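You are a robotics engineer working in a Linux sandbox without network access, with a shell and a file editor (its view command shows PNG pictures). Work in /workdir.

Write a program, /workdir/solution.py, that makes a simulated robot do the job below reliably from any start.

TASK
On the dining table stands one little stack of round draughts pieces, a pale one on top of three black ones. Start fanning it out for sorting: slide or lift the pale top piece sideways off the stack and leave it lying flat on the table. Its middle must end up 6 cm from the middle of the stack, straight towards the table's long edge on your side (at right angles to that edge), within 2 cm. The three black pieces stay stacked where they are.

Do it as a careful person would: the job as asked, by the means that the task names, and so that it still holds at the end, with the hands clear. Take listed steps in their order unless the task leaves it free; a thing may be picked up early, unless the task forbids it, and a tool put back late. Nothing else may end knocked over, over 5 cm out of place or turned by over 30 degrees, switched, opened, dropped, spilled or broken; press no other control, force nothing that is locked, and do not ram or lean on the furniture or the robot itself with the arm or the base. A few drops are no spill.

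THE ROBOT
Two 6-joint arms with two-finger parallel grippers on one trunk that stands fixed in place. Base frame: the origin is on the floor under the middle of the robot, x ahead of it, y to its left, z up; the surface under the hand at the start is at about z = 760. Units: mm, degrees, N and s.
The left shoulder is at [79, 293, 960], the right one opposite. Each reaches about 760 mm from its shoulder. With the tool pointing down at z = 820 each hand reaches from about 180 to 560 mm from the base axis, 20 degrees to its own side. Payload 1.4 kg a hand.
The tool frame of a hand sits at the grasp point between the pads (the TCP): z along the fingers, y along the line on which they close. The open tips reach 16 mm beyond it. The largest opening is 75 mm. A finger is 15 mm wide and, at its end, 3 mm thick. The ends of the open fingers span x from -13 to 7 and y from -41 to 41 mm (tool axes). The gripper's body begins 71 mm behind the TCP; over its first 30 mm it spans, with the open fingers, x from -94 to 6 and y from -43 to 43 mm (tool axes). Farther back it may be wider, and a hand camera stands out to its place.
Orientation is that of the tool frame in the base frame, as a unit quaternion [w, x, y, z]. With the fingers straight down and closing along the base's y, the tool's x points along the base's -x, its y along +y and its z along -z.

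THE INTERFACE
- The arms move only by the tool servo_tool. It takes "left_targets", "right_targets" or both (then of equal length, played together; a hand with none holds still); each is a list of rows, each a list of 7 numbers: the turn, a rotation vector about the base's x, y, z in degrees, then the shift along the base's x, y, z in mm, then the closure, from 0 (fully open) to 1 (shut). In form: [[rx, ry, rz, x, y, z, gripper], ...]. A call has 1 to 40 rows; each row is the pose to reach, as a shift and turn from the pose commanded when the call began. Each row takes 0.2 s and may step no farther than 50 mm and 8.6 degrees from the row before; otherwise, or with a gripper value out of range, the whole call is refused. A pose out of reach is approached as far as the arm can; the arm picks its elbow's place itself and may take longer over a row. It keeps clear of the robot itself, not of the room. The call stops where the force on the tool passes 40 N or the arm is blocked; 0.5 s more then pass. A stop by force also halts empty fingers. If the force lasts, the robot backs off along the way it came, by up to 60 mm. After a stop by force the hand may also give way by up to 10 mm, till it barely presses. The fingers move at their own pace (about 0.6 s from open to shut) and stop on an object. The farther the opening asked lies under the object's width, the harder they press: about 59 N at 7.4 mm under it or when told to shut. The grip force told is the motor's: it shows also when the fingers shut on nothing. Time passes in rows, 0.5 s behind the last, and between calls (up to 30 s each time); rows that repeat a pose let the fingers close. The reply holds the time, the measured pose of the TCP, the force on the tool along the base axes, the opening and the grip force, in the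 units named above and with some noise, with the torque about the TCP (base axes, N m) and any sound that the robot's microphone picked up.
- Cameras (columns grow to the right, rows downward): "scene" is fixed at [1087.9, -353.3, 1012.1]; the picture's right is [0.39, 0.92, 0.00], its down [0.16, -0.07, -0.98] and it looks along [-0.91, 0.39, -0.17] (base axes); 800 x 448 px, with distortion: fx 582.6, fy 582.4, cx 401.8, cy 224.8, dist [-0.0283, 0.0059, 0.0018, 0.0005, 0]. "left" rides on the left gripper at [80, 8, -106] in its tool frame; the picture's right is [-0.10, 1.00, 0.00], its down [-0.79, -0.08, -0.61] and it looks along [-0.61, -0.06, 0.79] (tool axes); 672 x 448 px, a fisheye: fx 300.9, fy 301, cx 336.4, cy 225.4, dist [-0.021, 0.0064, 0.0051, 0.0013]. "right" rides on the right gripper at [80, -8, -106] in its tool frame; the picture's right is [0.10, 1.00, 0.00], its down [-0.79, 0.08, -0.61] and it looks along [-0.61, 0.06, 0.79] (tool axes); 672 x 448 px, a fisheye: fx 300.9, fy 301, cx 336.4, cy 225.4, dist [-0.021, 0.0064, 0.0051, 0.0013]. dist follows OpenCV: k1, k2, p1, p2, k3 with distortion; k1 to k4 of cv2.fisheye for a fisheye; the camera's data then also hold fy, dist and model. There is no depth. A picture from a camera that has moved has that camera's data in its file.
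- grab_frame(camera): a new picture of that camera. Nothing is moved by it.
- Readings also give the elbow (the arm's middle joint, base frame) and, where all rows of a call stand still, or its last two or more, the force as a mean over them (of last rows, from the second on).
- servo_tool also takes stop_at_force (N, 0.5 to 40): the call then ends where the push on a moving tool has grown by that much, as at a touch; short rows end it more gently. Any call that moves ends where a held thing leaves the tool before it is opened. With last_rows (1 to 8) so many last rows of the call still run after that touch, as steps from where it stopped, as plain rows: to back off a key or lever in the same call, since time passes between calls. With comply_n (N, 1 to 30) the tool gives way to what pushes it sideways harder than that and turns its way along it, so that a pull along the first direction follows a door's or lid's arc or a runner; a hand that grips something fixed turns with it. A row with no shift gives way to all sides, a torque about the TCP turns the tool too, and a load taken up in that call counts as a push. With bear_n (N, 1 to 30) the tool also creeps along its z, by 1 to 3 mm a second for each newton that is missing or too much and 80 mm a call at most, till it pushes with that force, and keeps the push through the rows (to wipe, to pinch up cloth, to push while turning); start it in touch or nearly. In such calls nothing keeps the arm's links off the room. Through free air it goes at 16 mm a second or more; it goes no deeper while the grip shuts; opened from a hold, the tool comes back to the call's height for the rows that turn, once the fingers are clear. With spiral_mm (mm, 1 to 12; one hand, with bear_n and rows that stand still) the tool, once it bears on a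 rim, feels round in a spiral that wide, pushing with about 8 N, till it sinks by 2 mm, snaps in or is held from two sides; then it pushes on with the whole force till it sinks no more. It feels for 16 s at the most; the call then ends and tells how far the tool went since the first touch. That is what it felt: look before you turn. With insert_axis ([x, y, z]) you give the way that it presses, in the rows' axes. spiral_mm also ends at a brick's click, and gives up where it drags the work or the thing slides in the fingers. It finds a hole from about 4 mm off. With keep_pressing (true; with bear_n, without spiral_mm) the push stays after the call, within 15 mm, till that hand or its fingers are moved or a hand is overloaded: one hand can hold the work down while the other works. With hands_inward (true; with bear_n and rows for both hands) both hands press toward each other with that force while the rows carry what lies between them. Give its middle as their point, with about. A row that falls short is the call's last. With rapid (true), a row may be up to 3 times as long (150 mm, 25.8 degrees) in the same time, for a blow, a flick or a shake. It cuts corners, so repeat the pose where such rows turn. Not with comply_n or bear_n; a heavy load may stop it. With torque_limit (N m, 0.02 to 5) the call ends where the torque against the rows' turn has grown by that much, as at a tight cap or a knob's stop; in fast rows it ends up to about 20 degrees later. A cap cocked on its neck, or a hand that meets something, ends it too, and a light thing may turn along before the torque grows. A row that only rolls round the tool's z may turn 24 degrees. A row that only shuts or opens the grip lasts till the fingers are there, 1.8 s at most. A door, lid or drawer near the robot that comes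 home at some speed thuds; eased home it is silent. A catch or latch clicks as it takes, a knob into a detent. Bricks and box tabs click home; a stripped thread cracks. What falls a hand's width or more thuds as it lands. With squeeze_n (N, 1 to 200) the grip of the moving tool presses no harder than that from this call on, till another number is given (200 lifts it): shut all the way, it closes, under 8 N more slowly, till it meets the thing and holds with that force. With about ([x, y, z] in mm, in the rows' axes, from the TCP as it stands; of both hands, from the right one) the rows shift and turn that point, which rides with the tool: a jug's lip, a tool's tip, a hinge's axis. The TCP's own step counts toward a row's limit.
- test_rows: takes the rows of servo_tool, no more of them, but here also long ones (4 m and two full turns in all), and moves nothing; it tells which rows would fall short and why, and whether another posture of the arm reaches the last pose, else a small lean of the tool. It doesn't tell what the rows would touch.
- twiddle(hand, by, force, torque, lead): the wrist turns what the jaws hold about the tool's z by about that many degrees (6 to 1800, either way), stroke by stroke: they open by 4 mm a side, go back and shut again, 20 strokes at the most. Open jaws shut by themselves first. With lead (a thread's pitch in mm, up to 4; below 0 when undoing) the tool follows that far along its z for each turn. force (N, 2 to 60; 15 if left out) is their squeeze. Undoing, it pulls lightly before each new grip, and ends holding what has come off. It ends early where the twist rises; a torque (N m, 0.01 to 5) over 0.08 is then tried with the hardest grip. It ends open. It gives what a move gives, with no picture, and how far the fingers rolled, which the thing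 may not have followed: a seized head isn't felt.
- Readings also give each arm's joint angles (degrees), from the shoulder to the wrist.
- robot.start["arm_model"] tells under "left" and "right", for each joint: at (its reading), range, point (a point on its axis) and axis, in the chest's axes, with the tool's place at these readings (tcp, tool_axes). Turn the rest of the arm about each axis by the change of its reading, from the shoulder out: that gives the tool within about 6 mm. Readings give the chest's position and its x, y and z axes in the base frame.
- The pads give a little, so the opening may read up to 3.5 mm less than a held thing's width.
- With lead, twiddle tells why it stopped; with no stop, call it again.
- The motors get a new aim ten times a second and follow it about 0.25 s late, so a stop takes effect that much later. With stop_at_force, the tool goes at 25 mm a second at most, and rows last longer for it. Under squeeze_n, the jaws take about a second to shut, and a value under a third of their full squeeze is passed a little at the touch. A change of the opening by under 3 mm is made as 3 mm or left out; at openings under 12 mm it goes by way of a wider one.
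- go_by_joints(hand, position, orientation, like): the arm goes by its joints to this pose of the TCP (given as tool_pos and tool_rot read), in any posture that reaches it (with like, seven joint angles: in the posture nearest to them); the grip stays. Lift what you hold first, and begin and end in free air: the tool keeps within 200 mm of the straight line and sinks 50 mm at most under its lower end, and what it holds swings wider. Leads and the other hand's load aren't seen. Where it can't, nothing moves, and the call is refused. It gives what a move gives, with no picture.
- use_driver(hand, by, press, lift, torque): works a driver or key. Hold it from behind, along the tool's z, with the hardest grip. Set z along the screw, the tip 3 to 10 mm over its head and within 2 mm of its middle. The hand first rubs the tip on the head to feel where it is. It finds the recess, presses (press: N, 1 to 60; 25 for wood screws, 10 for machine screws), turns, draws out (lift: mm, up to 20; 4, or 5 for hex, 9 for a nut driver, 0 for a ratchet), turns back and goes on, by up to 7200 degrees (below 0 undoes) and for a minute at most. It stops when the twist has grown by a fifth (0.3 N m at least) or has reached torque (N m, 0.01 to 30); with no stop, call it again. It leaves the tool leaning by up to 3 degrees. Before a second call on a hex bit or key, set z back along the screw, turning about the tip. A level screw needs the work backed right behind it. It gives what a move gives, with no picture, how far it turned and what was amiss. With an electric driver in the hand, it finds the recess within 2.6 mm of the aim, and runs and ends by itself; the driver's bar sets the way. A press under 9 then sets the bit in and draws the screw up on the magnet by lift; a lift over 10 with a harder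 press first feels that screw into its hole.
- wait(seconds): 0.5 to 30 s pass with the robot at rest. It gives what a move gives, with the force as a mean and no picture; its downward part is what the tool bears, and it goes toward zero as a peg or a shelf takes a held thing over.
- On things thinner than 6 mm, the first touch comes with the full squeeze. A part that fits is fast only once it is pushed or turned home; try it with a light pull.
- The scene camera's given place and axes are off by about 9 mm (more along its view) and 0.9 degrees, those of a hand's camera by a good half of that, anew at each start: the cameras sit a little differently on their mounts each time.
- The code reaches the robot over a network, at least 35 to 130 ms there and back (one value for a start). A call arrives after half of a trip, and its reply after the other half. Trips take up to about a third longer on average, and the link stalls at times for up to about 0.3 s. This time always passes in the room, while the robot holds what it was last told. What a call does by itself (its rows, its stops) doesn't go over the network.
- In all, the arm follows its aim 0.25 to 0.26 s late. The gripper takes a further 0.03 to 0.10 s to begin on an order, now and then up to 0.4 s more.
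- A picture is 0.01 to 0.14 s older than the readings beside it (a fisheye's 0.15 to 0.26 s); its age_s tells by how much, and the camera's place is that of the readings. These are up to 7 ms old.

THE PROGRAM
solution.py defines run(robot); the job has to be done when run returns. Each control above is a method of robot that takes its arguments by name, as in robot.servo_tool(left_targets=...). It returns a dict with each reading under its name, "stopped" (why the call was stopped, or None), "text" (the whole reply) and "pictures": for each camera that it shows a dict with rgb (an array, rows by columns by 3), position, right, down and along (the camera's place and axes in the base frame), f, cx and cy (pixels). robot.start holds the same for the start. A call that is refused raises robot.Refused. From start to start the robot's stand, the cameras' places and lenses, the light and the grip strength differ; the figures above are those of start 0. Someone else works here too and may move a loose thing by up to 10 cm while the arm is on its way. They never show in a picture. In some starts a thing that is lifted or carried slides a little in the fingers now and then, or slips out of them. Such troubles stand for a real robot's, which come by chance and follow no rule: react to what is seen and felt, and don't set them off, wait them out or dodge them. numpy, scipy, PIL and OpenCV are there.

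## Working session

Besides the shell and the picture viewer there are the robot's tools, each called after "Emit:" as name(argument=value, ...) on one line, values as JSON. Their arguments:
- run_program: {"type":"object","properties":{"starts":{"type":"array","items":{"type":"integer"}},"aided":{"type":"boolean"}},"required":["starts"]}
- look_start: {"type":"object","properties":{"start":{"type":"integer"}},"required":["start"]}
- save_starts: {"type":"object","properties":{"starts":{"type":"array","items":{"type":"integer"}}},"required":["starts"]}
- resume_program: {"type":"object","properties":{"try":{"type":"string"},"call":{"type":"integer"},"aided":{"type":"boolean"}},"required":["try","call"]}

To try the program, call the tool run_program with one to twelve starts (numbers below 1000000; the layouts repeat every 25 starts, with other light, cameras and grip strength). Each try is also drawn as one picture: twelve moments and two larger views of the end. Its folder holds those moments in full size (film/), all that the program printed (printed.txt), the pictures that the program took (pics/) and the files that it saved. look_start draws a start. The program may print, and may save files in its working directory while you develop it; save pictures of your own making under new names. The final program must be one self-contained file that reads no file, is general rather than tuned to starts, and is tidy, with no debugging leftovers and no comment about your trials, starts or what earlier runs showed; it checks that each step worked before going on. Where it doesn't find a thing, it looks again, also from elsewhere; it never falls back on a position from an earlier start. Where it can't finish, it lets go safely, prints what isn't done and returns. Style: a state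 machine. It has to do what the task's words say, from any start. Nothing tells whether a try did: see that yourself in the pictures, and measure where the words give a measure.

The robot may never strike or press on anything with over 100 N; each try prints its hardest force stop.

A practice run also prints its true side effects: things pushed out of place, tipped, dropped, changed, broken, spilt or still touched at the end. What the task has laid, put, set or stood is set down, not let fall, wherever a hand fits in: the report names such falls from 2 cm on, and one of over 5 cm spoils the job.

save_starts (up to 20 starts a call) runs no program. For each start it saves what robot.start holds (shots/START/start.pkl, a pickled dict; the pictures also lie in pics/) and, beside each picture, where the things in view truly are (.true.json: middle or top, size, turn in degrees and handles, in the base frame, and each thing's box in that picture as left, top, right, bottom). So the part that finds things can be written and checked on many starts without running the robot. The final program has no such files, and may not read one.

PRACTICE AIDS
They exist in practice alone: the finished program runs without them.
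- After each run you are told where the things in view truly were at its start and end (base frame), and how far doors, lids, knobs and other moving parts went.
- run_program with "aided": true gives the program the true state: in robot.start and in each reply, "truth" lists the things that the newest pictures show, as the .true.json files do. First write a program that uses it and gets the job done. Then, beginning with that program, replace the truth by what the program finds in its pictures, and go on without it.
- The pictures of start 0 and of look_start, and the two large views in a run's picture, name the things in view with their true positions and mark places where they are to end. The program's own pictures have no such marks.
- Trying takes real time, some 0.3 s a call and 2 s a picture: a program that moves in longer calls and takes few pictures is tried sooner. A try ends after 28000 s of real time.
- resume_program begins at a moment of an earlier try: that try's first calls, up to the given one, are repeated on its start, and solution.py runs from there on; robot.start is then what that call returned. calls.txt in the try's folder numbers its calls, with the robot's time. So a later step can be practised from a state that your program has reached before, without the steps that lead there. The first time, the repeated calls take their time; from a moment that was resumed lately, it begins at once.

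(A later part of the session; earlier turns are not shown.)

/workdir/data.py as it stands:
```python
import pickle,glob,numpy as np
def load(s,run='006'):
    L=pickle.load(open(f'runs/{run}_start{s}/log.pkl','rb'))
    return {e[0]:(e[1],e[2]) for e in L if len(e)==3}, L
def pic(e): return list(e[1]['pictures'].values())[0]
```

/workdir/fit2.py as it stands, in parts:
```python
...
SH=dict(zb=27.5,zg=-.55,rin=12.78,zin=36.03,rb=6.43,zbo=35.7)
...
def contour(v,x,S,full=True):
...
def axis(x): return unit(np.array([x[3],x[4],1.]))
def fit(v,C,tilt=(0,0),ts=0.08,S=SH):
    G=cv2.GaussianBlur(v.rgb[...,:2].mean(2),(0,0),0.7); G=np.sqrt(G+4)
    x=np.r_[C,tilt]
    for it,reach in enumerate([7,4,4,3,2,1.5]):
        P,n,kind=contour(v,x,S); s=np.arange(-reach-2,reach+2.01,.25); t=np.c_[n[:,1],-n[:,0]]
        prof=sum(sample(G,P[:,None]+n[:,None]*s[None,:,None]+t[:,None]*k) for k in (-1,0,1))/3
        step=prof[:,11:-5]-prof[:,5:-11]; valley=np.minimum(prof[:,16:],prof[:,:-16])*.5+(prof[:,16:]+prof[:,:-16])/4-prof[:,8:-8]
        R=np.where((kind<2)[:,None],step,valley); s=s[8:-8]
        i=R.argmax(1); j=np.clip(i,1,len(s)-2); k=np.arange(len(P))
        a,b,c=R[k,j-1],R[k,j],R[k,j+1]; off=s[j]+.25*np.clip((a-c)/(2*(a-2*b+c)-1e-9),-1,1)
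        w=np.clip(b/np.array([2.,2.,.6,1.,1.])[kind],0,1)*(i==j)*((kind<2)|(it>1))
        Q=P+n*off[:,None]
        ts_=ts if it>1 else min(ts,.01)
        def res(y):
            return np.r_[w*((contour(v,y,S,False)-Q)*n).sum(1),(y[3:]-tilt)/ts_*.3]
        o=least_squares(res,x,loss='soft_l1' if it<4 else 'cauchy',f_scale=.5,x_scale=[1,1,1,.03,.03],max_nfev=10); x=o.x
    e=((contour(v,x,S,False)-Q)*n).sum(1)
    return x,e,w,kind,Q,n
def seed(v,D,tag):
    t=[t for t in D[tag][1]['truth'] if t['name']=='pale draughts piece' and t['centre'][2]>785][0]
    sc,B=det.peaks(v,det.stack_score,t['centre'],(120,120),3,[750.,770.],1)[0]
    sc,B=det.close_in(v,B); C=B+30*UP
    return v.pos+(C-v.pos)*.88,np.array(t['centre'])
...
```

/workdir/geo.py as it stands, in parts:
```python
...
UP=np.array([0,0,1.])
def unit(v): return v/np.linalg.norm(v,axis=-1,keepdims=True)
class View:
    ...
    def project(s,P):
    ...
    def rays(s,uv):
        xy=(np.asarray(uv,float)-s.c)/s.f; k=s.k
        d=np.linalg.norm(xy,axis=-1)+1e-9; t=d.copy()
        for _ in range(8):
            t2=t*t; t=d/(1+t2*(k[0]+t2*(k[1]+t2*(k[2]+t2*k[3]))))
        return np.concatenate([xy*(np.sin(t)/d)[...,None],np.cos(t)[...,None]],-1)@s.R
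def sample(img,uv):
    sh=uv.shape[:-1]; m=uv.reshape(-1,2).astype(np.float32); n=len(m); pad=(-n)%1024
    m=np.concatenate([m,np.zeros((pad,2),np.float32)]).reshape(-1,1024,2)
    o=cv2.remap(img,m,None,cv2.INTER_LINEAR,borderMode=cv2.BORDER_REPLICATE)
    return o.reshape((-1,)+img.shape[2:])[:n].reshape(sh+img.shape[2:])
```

View /workdir/v/a.png

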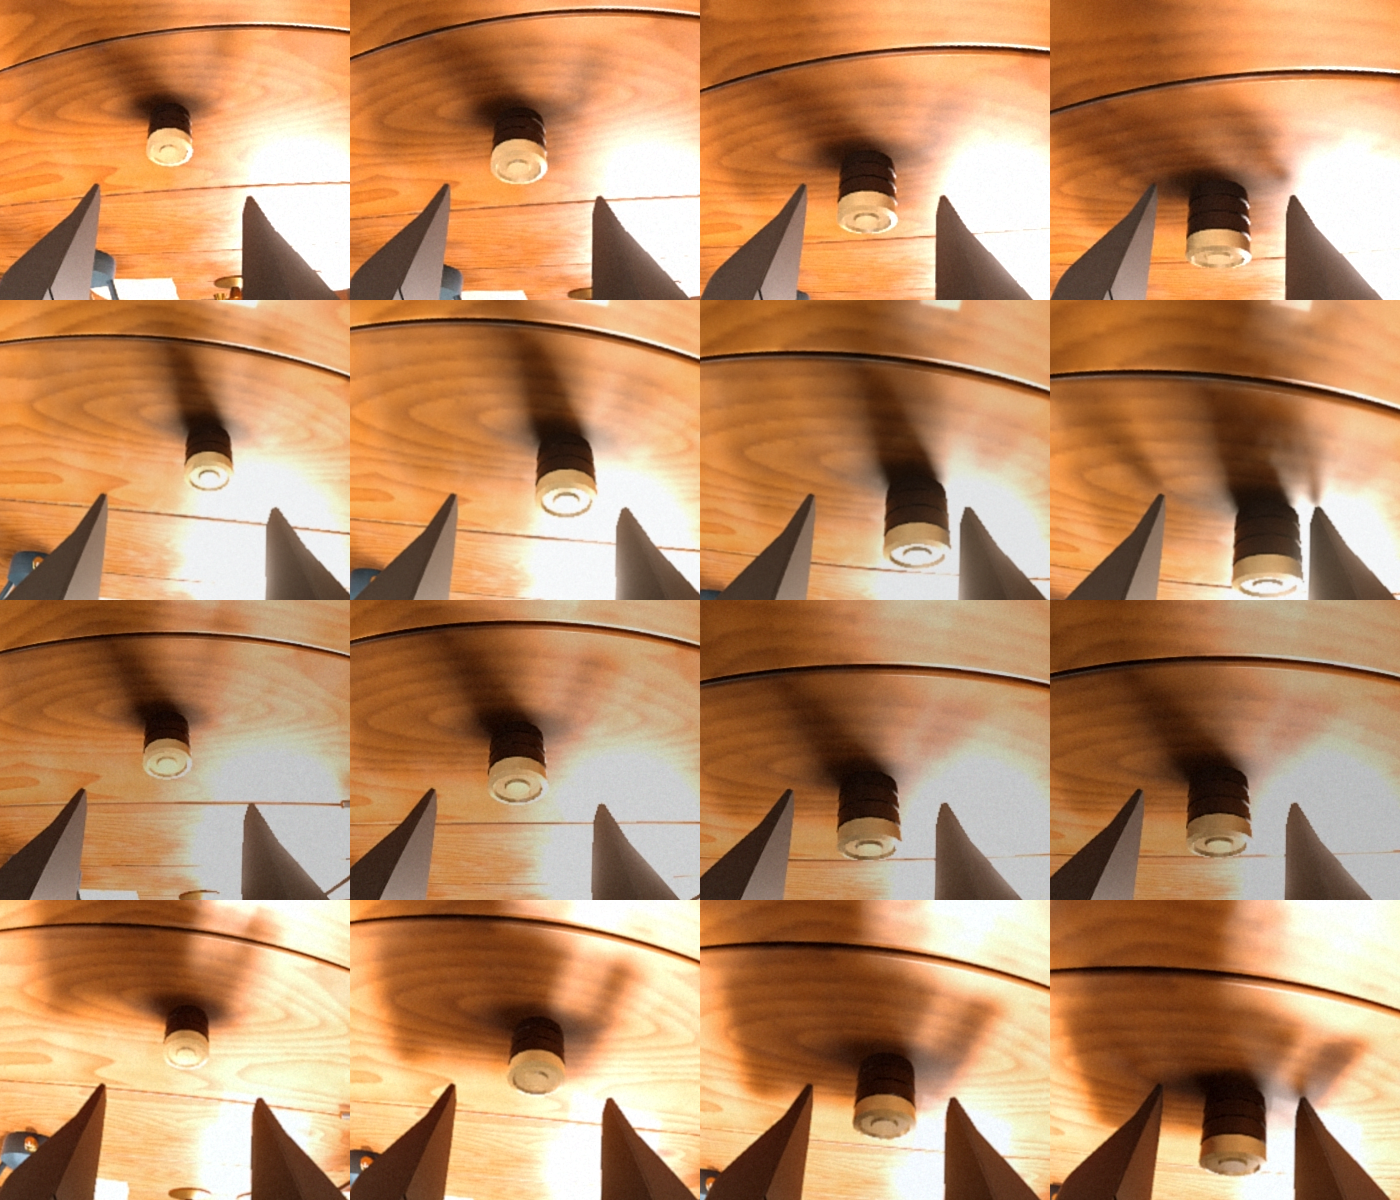

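```bash
cd /workdir && python - <<'E'
from data import *
import cv2
ims=[]
for s in [0,1,4,7,8,9]:
    D,L=load(s)
    im=pic(D['near'])['rgb']
    ims.append(np.vstack([cv2.resize(im[172:242,225:270],None,fx=6,fy=6,interpolation=cv2.INTER_CUBIC),cv2.resize(im[182:252,395:440],None,fx=6,fy=6,interpolation=cv2.INTER_CUBIC)]))
    print(D['near'][0]['right_grip_width'],D['grasp'][0]['right_grip_width'],D['touch'][0]['right_grip_width'])
cv2.imwrite('v/a.png',np.hstack(ims)[...,::-1])
D,L=load(4)
cv2.imwrite('v/b.png',cv2.resize(pic(D['look'])['rgb'],None,fx=2,fy=2,interpolation=cv2.INTER_CUBIC)[...,::-1])
E
```

```text
75.0 68.0 67.9
75.0 68.0 68.0
75.0 68.0 68.0
75.2 68.0 68.0
75.0 68.1 67.8
75.1 68.0 67.8
```

View /workdir/v/a.png

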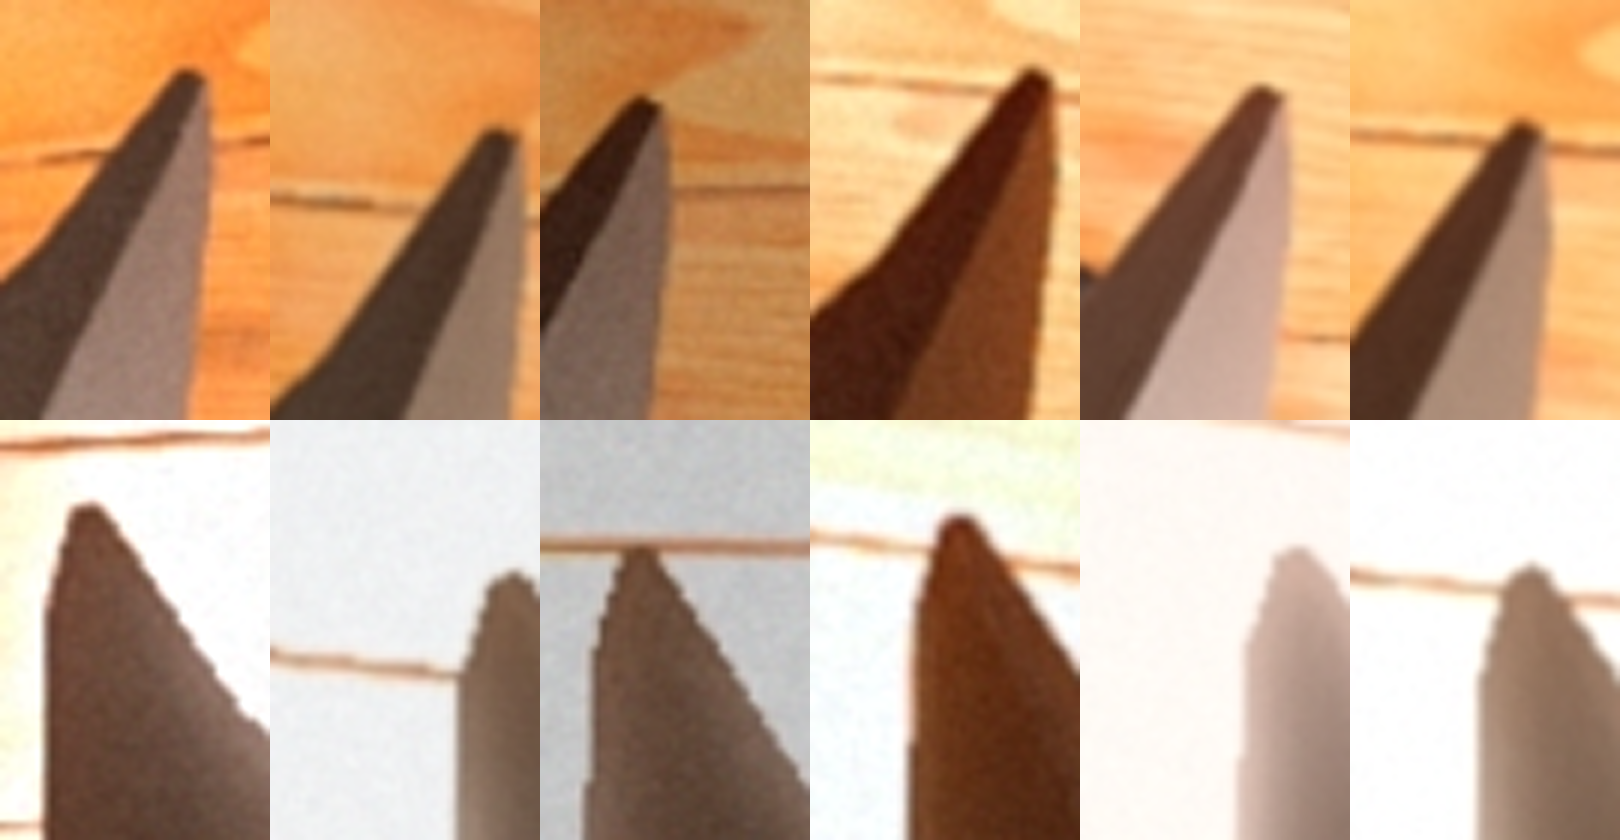

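View /workdir/v/b.png

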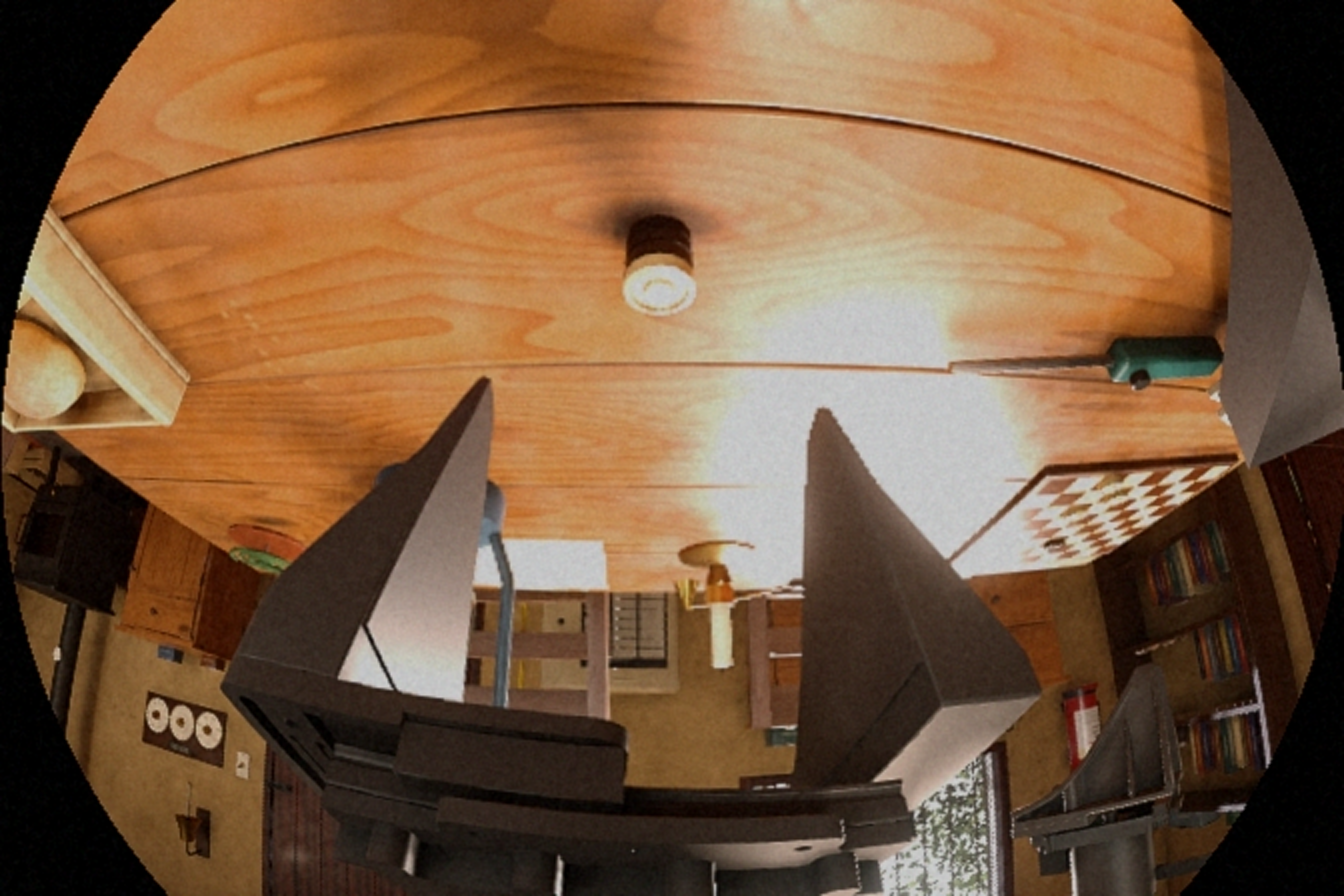

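```bash
cd /workdir && cat > tips.py <<'E'
from geo import *
from data import *
def pose(r,h='right'):
    q=r[h+'_tool_rot']; return np.array(r[h+'_tool_pos'],float), Rot.from_quat([*q[1:],q[0]])
def toolview(p,r):
    v=View(p); P,R=pose(r); v.pos=R.inv().apply(v.pos-P); v.R=R.inv().apply(v.R); return v
NODES=np.array([[4,9,-4],[1,3,16],[1,0,16],[-7,0,16],[-11,0,0.]])
def outline(v,w,side,N):
    P=v.project(N*[1,side,1]+[0,side*w/2,0]); pts=[];nor=[]
    for a,b,n in zip(P,P[1:],(10,4,5,8)):
        t=unit(b-a); pts+=list(a+(b-a)*((np.arange(n)+.5)/n)[:,None]); nor+=[[-t[1]*side,t[0]*side]]*n
    return np.array(pts),np.array(nor),(P[1]+P[2])/2
def grey(v): return cv2.GaussianBlur(np.sqrt(v.rgb[...,0]+4),(0,0),.7)
def find(v,G,w,side,N=NODES):
    P,n,apex=outline(v,w,side,N); c=np.zeros(2)
    for half,step,k in ((24,1,1.5),(1.5,.1,.75)):
        g=np.arange(-half,half+.01,step); S=np.stack(np.meshgrid(g,g),-1).reshape(-1,1,2)+c
        d=sample(G,P+S+k*n)-sample(G,P+S-k*n)
        sc=(np.tanh(d/2) if step==1 else d).mean(1); c=S[sc.argmax(),0]
        if step==1: q=sc.max()
    return apex+c,q,c
def tips(v,G,w,N=NODES):
    o=[find(v,G,w,s,N) for s in (-1,1)]; r=v.rays(np.array([x[0] for x in o]))
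    r/=np.hypot(r[:,0],r[:,2])[:,None]
    T=v.pos+r*(w+3)/(r[1,1]-r[0,1])
    return T,[x[1] for x in o],o
if __name__=='__main__':
    items=[]
    for s in range(12):
        D,L=load(s)
        for tag in ['survey','look','near','grasp']:
            v=toolview(pic(D[tag]),D[tag][0]); items.append((v,grey(v),D[tag][0]['right_grip_width']))
    N=NODES.copy()
    def mk(p): M=NODES.copy(); M[0,1]=p[0]; M[3,0]=p[1]; M[4,0]=p[2]; M[1,1]=p[3]; return M
    p=np.array([9,-7,-11,3.])
    for rnd in range(5):
        obs=[]
        for v,G,w in items:
            for side in (-1,1):
                a,q,c=find(v,G,w,side,N); P,n,_=outline(v,w,side,N); s=np.arange(-4,4.01,.1)
                pr=sample(G,(P+c)[:,None]+n[:,None]*s[:,None]); d=pr[:,15:]-pr[:,:-15]; off=(s[15:]+s[:-15])[d.argmax(1)]/2
                obs.append((v,w,side,P+c+n*off[:,None],n,q))
        def res(p):
            out=[]
            for v,w,side,Q,n,q in obs:
                e=((outline(v,w,side,mk(p))[0]-Q)*n).sum(1); e-=n@np.linalg.lstsq(n,e,rcond=None)[0]; out.append(e)
            return np.concatenate(out)
        o=least_squares(res,p,loss='soft_l1',f_scale=.3); p=o.x; N=mk(p); print(p.round(2),np.median(abs(o.fun)),np.min([x[-1] for x in obs]),np.mean([x[-1] for x in obs]))
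    print(np.median(o.fun.reshape(-1,2,27),0).round(1))
    for i,(v,G,w) in enumerate(items):
        T,q,_=tips(v,G,w,N); print('\n%2d'%(i//4) if i%4==0 else '',T.mean(0).round(1),'%4.1f'%np.degrees(np.linalg.norm((T[1]-T[0])[[0,2]])/78*np.sign((T[1]-T[0])[0])),end=' |')
E
python tips.py
```

```text
[  5.13  -8.66 -18.44   2.39] 0.3770912852183611 0.35837322 0.646014
[  4.34  -9.79 -23.17   2.66] 0.2779409437505982 0.42605987 0.8853056
[  4.34 -10.05 -24.06   2.63] 0.2660960876176193 0.47267717 0.9070609
[  4.35 -10.06 -24.14   2.63] 0.2661883443356378 0.47454077 0.9075468
[  4.34 -10.06 -24.09   2.64] 0.26570546931482797 0.4744059 0.90749675
[[ 0.  -0.1 -0.1 -0.  -0.  -0.1 -0.1 -0.   0.1  0.2  0.1 -0.2 -0.1  0.1
   0.5  0.5 -0.1 -0.2 -0.2 -0.2 -0.3 -0.1 -0.1 -0.1 -0.2 -0.1 -0.3]
 [ 0.2  0.2  0.1  0.1 -0.   0.1 -0.  -0.  -0.1 -0.1 -0.2 -0.3  0.1  0.4
  -0.  -0.1 -0.1 -0.1 -0.1 -0.   0.1  0.2  0.2  0.1  0.  -0.   0. ]]

 0 [ 3.9 -1.8 22. ] -0.0 | [ 3.7 -1.5 21.5]  0.1 | [ 4.  -1.7 22.1] -0.1 | [ 3.9 -1.6 21.9] -0.3 |
 1 [7.9 6.6 5.6]  0.4 | [8.2 6.7 6.4]  0.3 | [8.6 6.4 5.9]  0.4 | [8.2 7.  6. ]  0.3 |
 2 [11.2 -2.1 13.4] -0.6 | [11.3 -1.8 14. ] -0.8 | [11.4 -1.9 13.9] -0.6 | [10.9 -2.  13.9] -0.7 |
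 3 [ 8.9 -3.5 14. ] -0.4 | [ 9.1 -3.4 14. ] -0.2 | [ 9.4 -3.7 14.3] -0.2 | [ 9.5 -3.5 14.1] -0.0 |
 4 [ 7.8 -4.6  8.5] -0.5 | [ 8.6 -4.4  8.1] -0.5 | [ 8.3 -4.6  8.2] -0.5 | [ 8.3 -4.6  8.3] -0.3 |
 5 [5.6 1.5 9.4]  0.1 | [5.6 1.7 8.9]  0.1 | [5.8 1.9 9. ] -0.1 | [5.8 1.7 9.1] -0.0 |
 6 [ 4.3 -0.1 17.7]  0.4 | [ 4.2 -0.4 18.1]  0.6 | [ 4.5 -0.3 18.2]  0.5 | [ 4.  -0.3 18.4]  0.4 |
 7 [ 4.6  2.2 18.6] -0.2 | [ 4.6  2.2 18.7] -0.3 | [ 4.7  2.4 18.7] -0.3 | [ 5.   1.8 18.3] -0.2 |
 8 [12.1  3.   4.9] -0.5 | [11.9  3.   4.5] -0.6 | [12.1  3.3  4.5] -0.6 | [12.4  3.1  4.4] -0.5 |
 9 [8.  2.2 6.7]  0.1 | [8.5 2.  6.9]  0.1 | [8.5 1.8 6.9]  0.1 | [8.3 2.1 6.2] -0.0 |
10 [ 2.4  1.4 19.3]  0.1 | [ 2.7  1.3 19.3] -0.1 | [ 2.8  1.3 18.9] -0.0 | [ 2.7  1.3 18.9] -0.0 |
11 [ 8.5  1.1 16. ]  0.1 | [ 8.5  1.4 15.4] -0.1 | [ 8.5  0.8 15.5] -0.2 | [ 8.7  1.2 15.1] -0.0 |
```

```bash
cd /workdir && sed -i 's/^NODES=.*/NODES=np.array([[4,4.34,-4],[1,2.64,16],[1,0,16],[-10.06,0,16],[-24.1,0,0.]])/' tips.py && cat > ev3.py <<'E'
from tips import *
import fit2
F=pickle.load(open('fits.pkl','rb'))
for s in range(12):
    D,L=load(s); Ts=[]
    for tag in ['survey','look','near']:
        v=toolview(pic(D[tag]),D[tag][0]); Ts.append(tips(v,grey(v),75.)[0].mean(0))
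    T=np.median(Ts,0); line='%2d'%s
    st=np.array([t for t in D['look'][1]['truth'] if t['name']=='pale draughts piece' and t['centre'][2]>785][0]['centre'])
    u=unit(np.array([st[0]-60,st[1]+300,0])); w_=np.cross(UP,u)
    for tag in ['near','hover','grasp','touch']:
        P,R=pose(D[tag][0]); x=F[s,tag]; a=fit2.axis(x); Q=Rot.align_vectors([UP],[a])[0]
        tip=P+R.apply(T); C=P+R.apply([1,0,16])+Q.apply(x[:3]-tip)-np.r_[st[:2],790]
        line+=' | %5.1f %5.1f %5.1f'%(C@u,C@w_,C[2])
    v=toolview(pic(D['touch']),D['touch'][0]); TT=tips(v,grey(v),68.)[0]
    hs=[(P+R.apply(T+[0,k*35.5,0])-x[:3])@a+30 for k in (-1,1)]; hs2=(P+R.apply(TT)-x[:3])@a+30
    print(line,' touch h',np.round(hs,1),np.round(hs2,1),'F',D['touch'][0]['right_wrist_force'][2],'pitch %.1f'%np.degrees(np.arcsin(Q.apply(R.apply([0,0,1]))@u)))
E
python ev3.py
```

```text
 0 |  15.6   1.9  -8.8 |  14.1  -1.4  -5.2 |  14.5  -1.8  -3.7 |  13.8  -1.6  -3.0  touch h [4.2 7.6] [4.4 7.8] F 7.0 pitch 26.0
 1 |  15.2  15.9   4.2 |  14.6  15.4   6.1 |  15.8  16.2   6.6 |  15.1  15.6   6.3  touch h [4.9 3.6] [5.  3.4] F 6.9 pitch 21.1
 2 |  13.4   3.4  -2.0 |  13.0   4.2  -0.2 |  13.3   4.1   1.2 |  12.8   4.3   1.6  touch h [5.3 3.8] [5.2 4.3] F 6.6 pitch 24.0
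 3 |  20.0  13.9   3.1 |  18.5  12.7   4.7 |  19.0  14.0   5.6 |  19.3  14.3   5.0  touch h [5.9 5. ] [5.9 4.9] F 5.6 pitch 19.8
 4 |  17.7   3.5  -2.1 |  17.6   2.6   0.6 |  18.2   2.8   1.9 |  18.0   2.7   1.9  touch h [19.2 23.8] [19. 24.] F 0.8 pitch 23.9
 5 |  12.3   1.2  -4.5 |  11.6  -1.1  -1.9 |  12.0  -0.5  -0.9 |  11.3  -0.2   0.1  touch h [3.1 4.3] [2.9 4.1] F 6.3 pitch 25.7
 6 |  19.9  17.8   4.3 |  19.6  17.8   6.4 |  19.6  18.3   8.0 |  20.2  17.8   7.2  touch h [4.9 5.9] [5.4 5.9] F 4.0 pitch 18.1
 7 |  13.0   4.0  -3.9 |  13.4   3.8  -1.4 |  13.7   3.4  -0.9 |  13.5   4.1  -0.5  touch h [5.2 4.9] [4.8 4.7] F 6.9 pitch 23.8
 8 |   5.9 -11.3 -12.0 |   5.6 -11.1 -10.3 |   5.0 -11.1  -8.8 |   5.9 -10.5  -8.0  touch h [7.2 3.1] [6.9 3.5] F 7.4 pitch 29.5
 9 |  10.3   4.9  -3.2 |  10.6   6.2  -1.0 |  11.6   4.5   0.4 |  11.9   4.7   0.7  touch h [8.3 4.5] [8.4 4.4] F 4.0 pitch 22.0
10 |  10.3   0.8  -5.1 |  10.2   1.0  -2.4 |  11.9   1.1  -1.9 |  11.3   2.0  -0.9  touch h [5.9 4.7] [6.3 5. ] F 6.4 pitch 25.0
11 |  19.6  16.9   1.6 |  18.5  15.9   5.2 |  19.0  16.3   6.0 |  19.6  16.9   4.7  touch h [5.7 7.8] [5.4 7.7] F 7.9 pitch 18.9
```

```bash
cd /workdir && cat shots/0/pics/000_scene.true.json | python -c "
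import json,sys
d=json.load(sys.stdin)
for t in d['things']:
    if 'draughts' in t['name']: print(t)
" | head -5; python - <<'E'
from fit2 import *
F=pickle.load(open('fits.pkl','rb'))
ims=[]
for s in [0,4,5,7,10,2]:
    D,L=load(s); v=View(pic(D['touch'])); x=F[s,'touch']; P,n,k=contour(v,x,SH); c=np.round(v.project(x[:3]-6*axis(x))).astype(int)
    im=cv2.resize(v.rgb[c[1]-60:c[1]+50,c[0]-45:c[0]+45]/255,None,fx=6,fy=6,interpolation=cv2.INTER_CUBIC).clip(0,1)**.7*255; im=im.astype(np.uint8).copy()
    for p in P: cv2.circle(im,tuple(np.round((p-[c[0]-45,c[1]-60]+.5)*6-.5).astype(int)),1,(0,255,255),-1)
    ims.append(im)
cv2.imwrite('v/a.png',np.vstack([np.hstack(ims[:3]),np.hstack(ims[3:])])[...,::-1])
E
```

```text
{'name': 'pale draughts piece', 'centre': [495.0, 14.0, 791.0], 'size': [32.0, 32.0, 9.0], 'yaw': -135.0, 'tilt': 0, 'foot_top_z': [787.0, 796.0], 'box': [471, 295, 497, 309]}
{'name': 'dark draughts piece', 'centre': [495.0, 14.0, 782.0], 'size': [32.0, 32.0, 9.0], 'yaw': -135.0, 'tilt': 0, 'foot_top_z': [778.0, 787.0], 'box': [471, 305, 497, 316]}
{'name': 'dark draughts piece', 'centre': [495.0, 14.0, 773.0], 'size': [32.0, 32.0, 9.0], 'yaw': -135.0, 'tilt': 0, 'foot_top_z': [769.0, 778.0], 'box': [471, 312, 496, 323]}
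{'name': 'dark draughts piece', 'centre': [495.0, 14.0, 764.0], 'size': [32.0, 32.0, 9.0], 'yaw': -135.0, 'tilt': 0, 'foot_top_z': [760.0, 769.0], 'box': [470, 319, 496, 330]}
```

View /workdir/v/a.png

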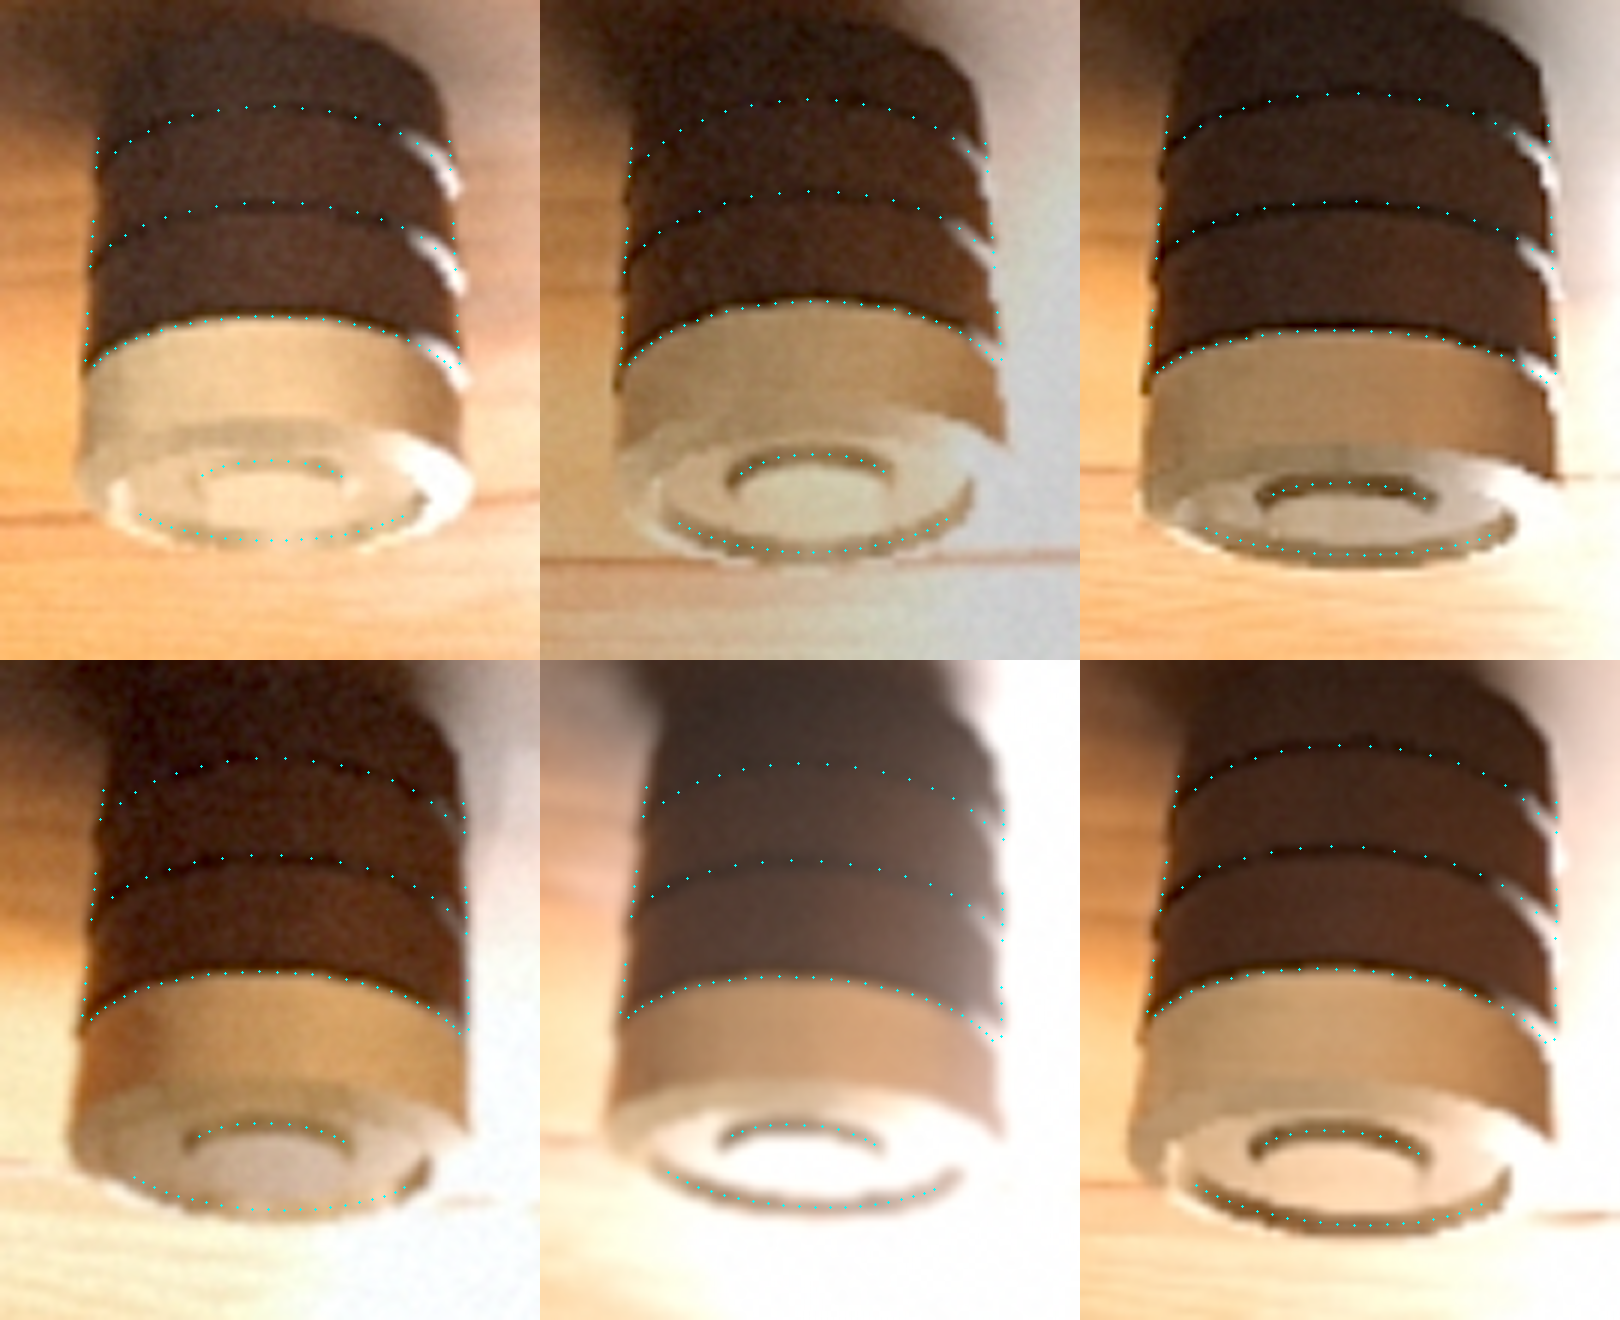

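```bash
cd /workdir && cat > ev4.py <<'E'
from tips import *
import fit2,sys
F=pickle.load(open('fits.pkl','rb'))
src=open('fit2.py').read().split('def seed')[0]
for name,expr in [('sqrt','np.sqrt(G+4)'),('lin','G/20'),('g2','G*G/4000')]:
  ns={}; exec(src.replace('G=cv2.GaussianBlur(v.rgb[...,:2].mean(2),(0,0),0.7); G=np.sqrt(G+4)','G=v.rgb[...,:2].mean(2); G=cv2.GaussianBlur(%s,(0,0),.7)'%expr),ns)
  gr=lambda v:cv2.GaussianBlur(eval(expr,{'np':np,'G':v.rgb[...,0]}),(0,0),.7)
  rows=[]
  for s in range(12):
    D,L=load(s); Ts=[]
    for tag in ['survey','look','near']:
        v=toolview(pic(D[tag]),D[tag][0]); Ts.append(tips(v,gr(v),75.)[0].mean(0))
    T=np.median(Ts,0)
    st=np.array([t for t in D['look'][1]['truth'] if t['name']=='pale draughts piece' and t['centre'][2]>785][0]['centre'])
    u=unit(np.array([st[0]-60,st[1]+300,0])); w_=np.cross(UP,u); row=[]
    for tag in ['near','touch']:
        P,R=pose(D[tag][0]); x=ns['fit'](View(pic(D[tag])),F[s,tag][:3])[0]; a=fit2.axis(x); Q=Rot.align_vectors([UP],[a])[0]
        tip=P+R.apply(T); C=P+R.apply([4,0,16])+Q.apply(x[:3]-tip)-np.r_[st[:2],790]
        row+=[C@u,C@w_,C[2]]
    hs=[(P+R.apply(T+[0,k*35.5,0])-x[:3])@a+30 for k in (-1,1)]
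    if s!=4: rows.append(row+[min(hs)]+list(T))
  rows=np.array(rows); print(name,rows.mean(0).round(1),rows.std(0).round(1),'drift',(rows[:,3:6]-rows[:,:3]).mean(0).round(1),(rows[:,3:6]-rows[:,:3]).std(0).round(1))
E
python ev4.py; python - <<'E'
from fit2 import *
ims=[]
for s in range(12):
    D,L=load(s); v=View(pic(D['touchscene'])); st=np.array([t for t in D['look'][1]['truth'] if t['name']=='pale draughts piece' and t['centre'][2]>785][0]['centre'])
    c=v.project(st).round().astype(int); h=int(70*v.f[0]/np.linalg.norm(st-v.pos))
    im=np.pad(v.rgb,((200,200),(200,200),(0,0)))[200+c[1]-h//2:200+c[1]+h,200+c[0]-h:200+c[0]+h]
    ims.append((cv2.resize(im/255,(480,360),interpolation=cv2.INTER_CUBIC).clip(0,1)**.7*255).astype(np.uint8))
cv2.imwrite('v/a.png',np.vstack([np.hstack(ims[i:i+3]) for i in range(0,12,3)])[...,::-1])
E
```

```text
sqrt [11.7  6.3 -3.4 11.2  6.1  0.   4.2  7.2  0.9 13.4] [4.3 8.5 5.1 4.1 8.6 4.3 0.8 3.  2.6 5.7] drift [-0.5 -0.2  3.5] [1.  1.2 1.1]
lin [12.2  6.4 -2.7 10.8  6.   0.4  3.9  7.3  0.9 13.5] [4.3 8.6 5.2 4.1 8.6 4.4 0.6 3.  2.6 5.7] drift [-1.4 -0.3  3.1] [0.9 1.2 1.1]
g2 [12.9  6.4 -0.9  9.5  5.8  1.3  3.   7.3  1.  13.7] [4.2 8.7 5.5 4.  8.5 4.6 0.7 3.  2.7 5.8] drift [-3.4 -0.5  2.1] [1.1 1.2 1.4]
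```

View /workdir/v/a.png

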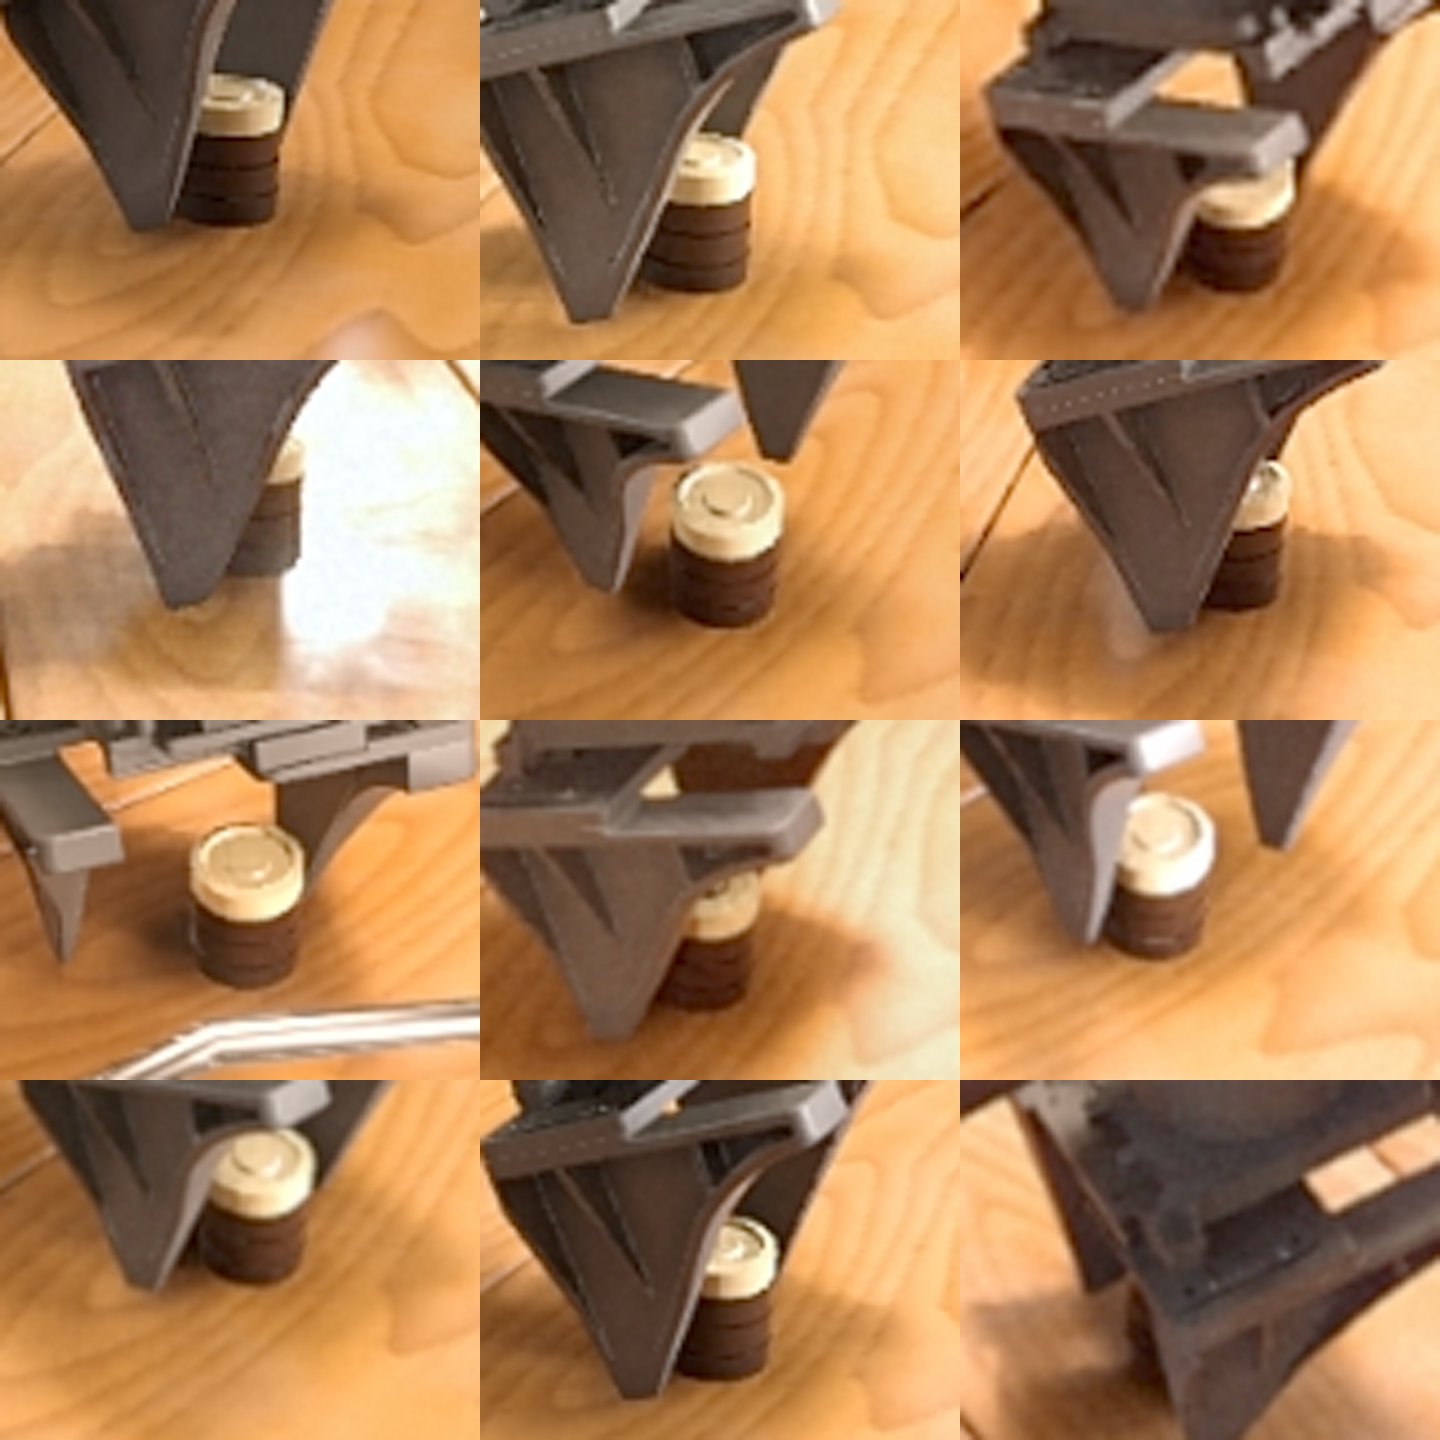

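```bash
cd /workdir && cat > edge.py <<'E'
from geo import *
from data import *
def plan(v,half=640,res=4):
    g=np.arange(-half,half,res,dtype=float); X,Y=np.meshgrid(g+250,g); P=np.stack([X,Y,X*0+760],-1)
    uv=v.project(P); h,w=v.rgb.shape[:2]
    ok=((uv>2)&(uv<[w-3,h-3])).all(-1)&(unit(P-v.pos)@v.R[2]>.48)
    return sample(cv2.GaussianBlur(v.rgb,(0,0),1),uv),ok,P
if __name__=='__main__':
    rows=[]
    for s in [0,1,3,7,8]:
        D,L=load(s); d=pickle.load(open(f'shots/{s}/start.pkl','rb'))
        r=[]
        for p in [d['pictures'][c] for c in ['scene','left','right']]+[pic(D['survey']),pic(D['look'])]:
            im,ok,P=plan(View(p)); r.append((im*ok[...,None]).astype(np.uint8).transpose(1,0,2)[::-1,::-1])
        rows.append(np.hstack(r))
    cv2.imwrite('v/a.png',np.vstack(rows)[...,::-1])
E
python edge.py
```

```text
(no output)
```

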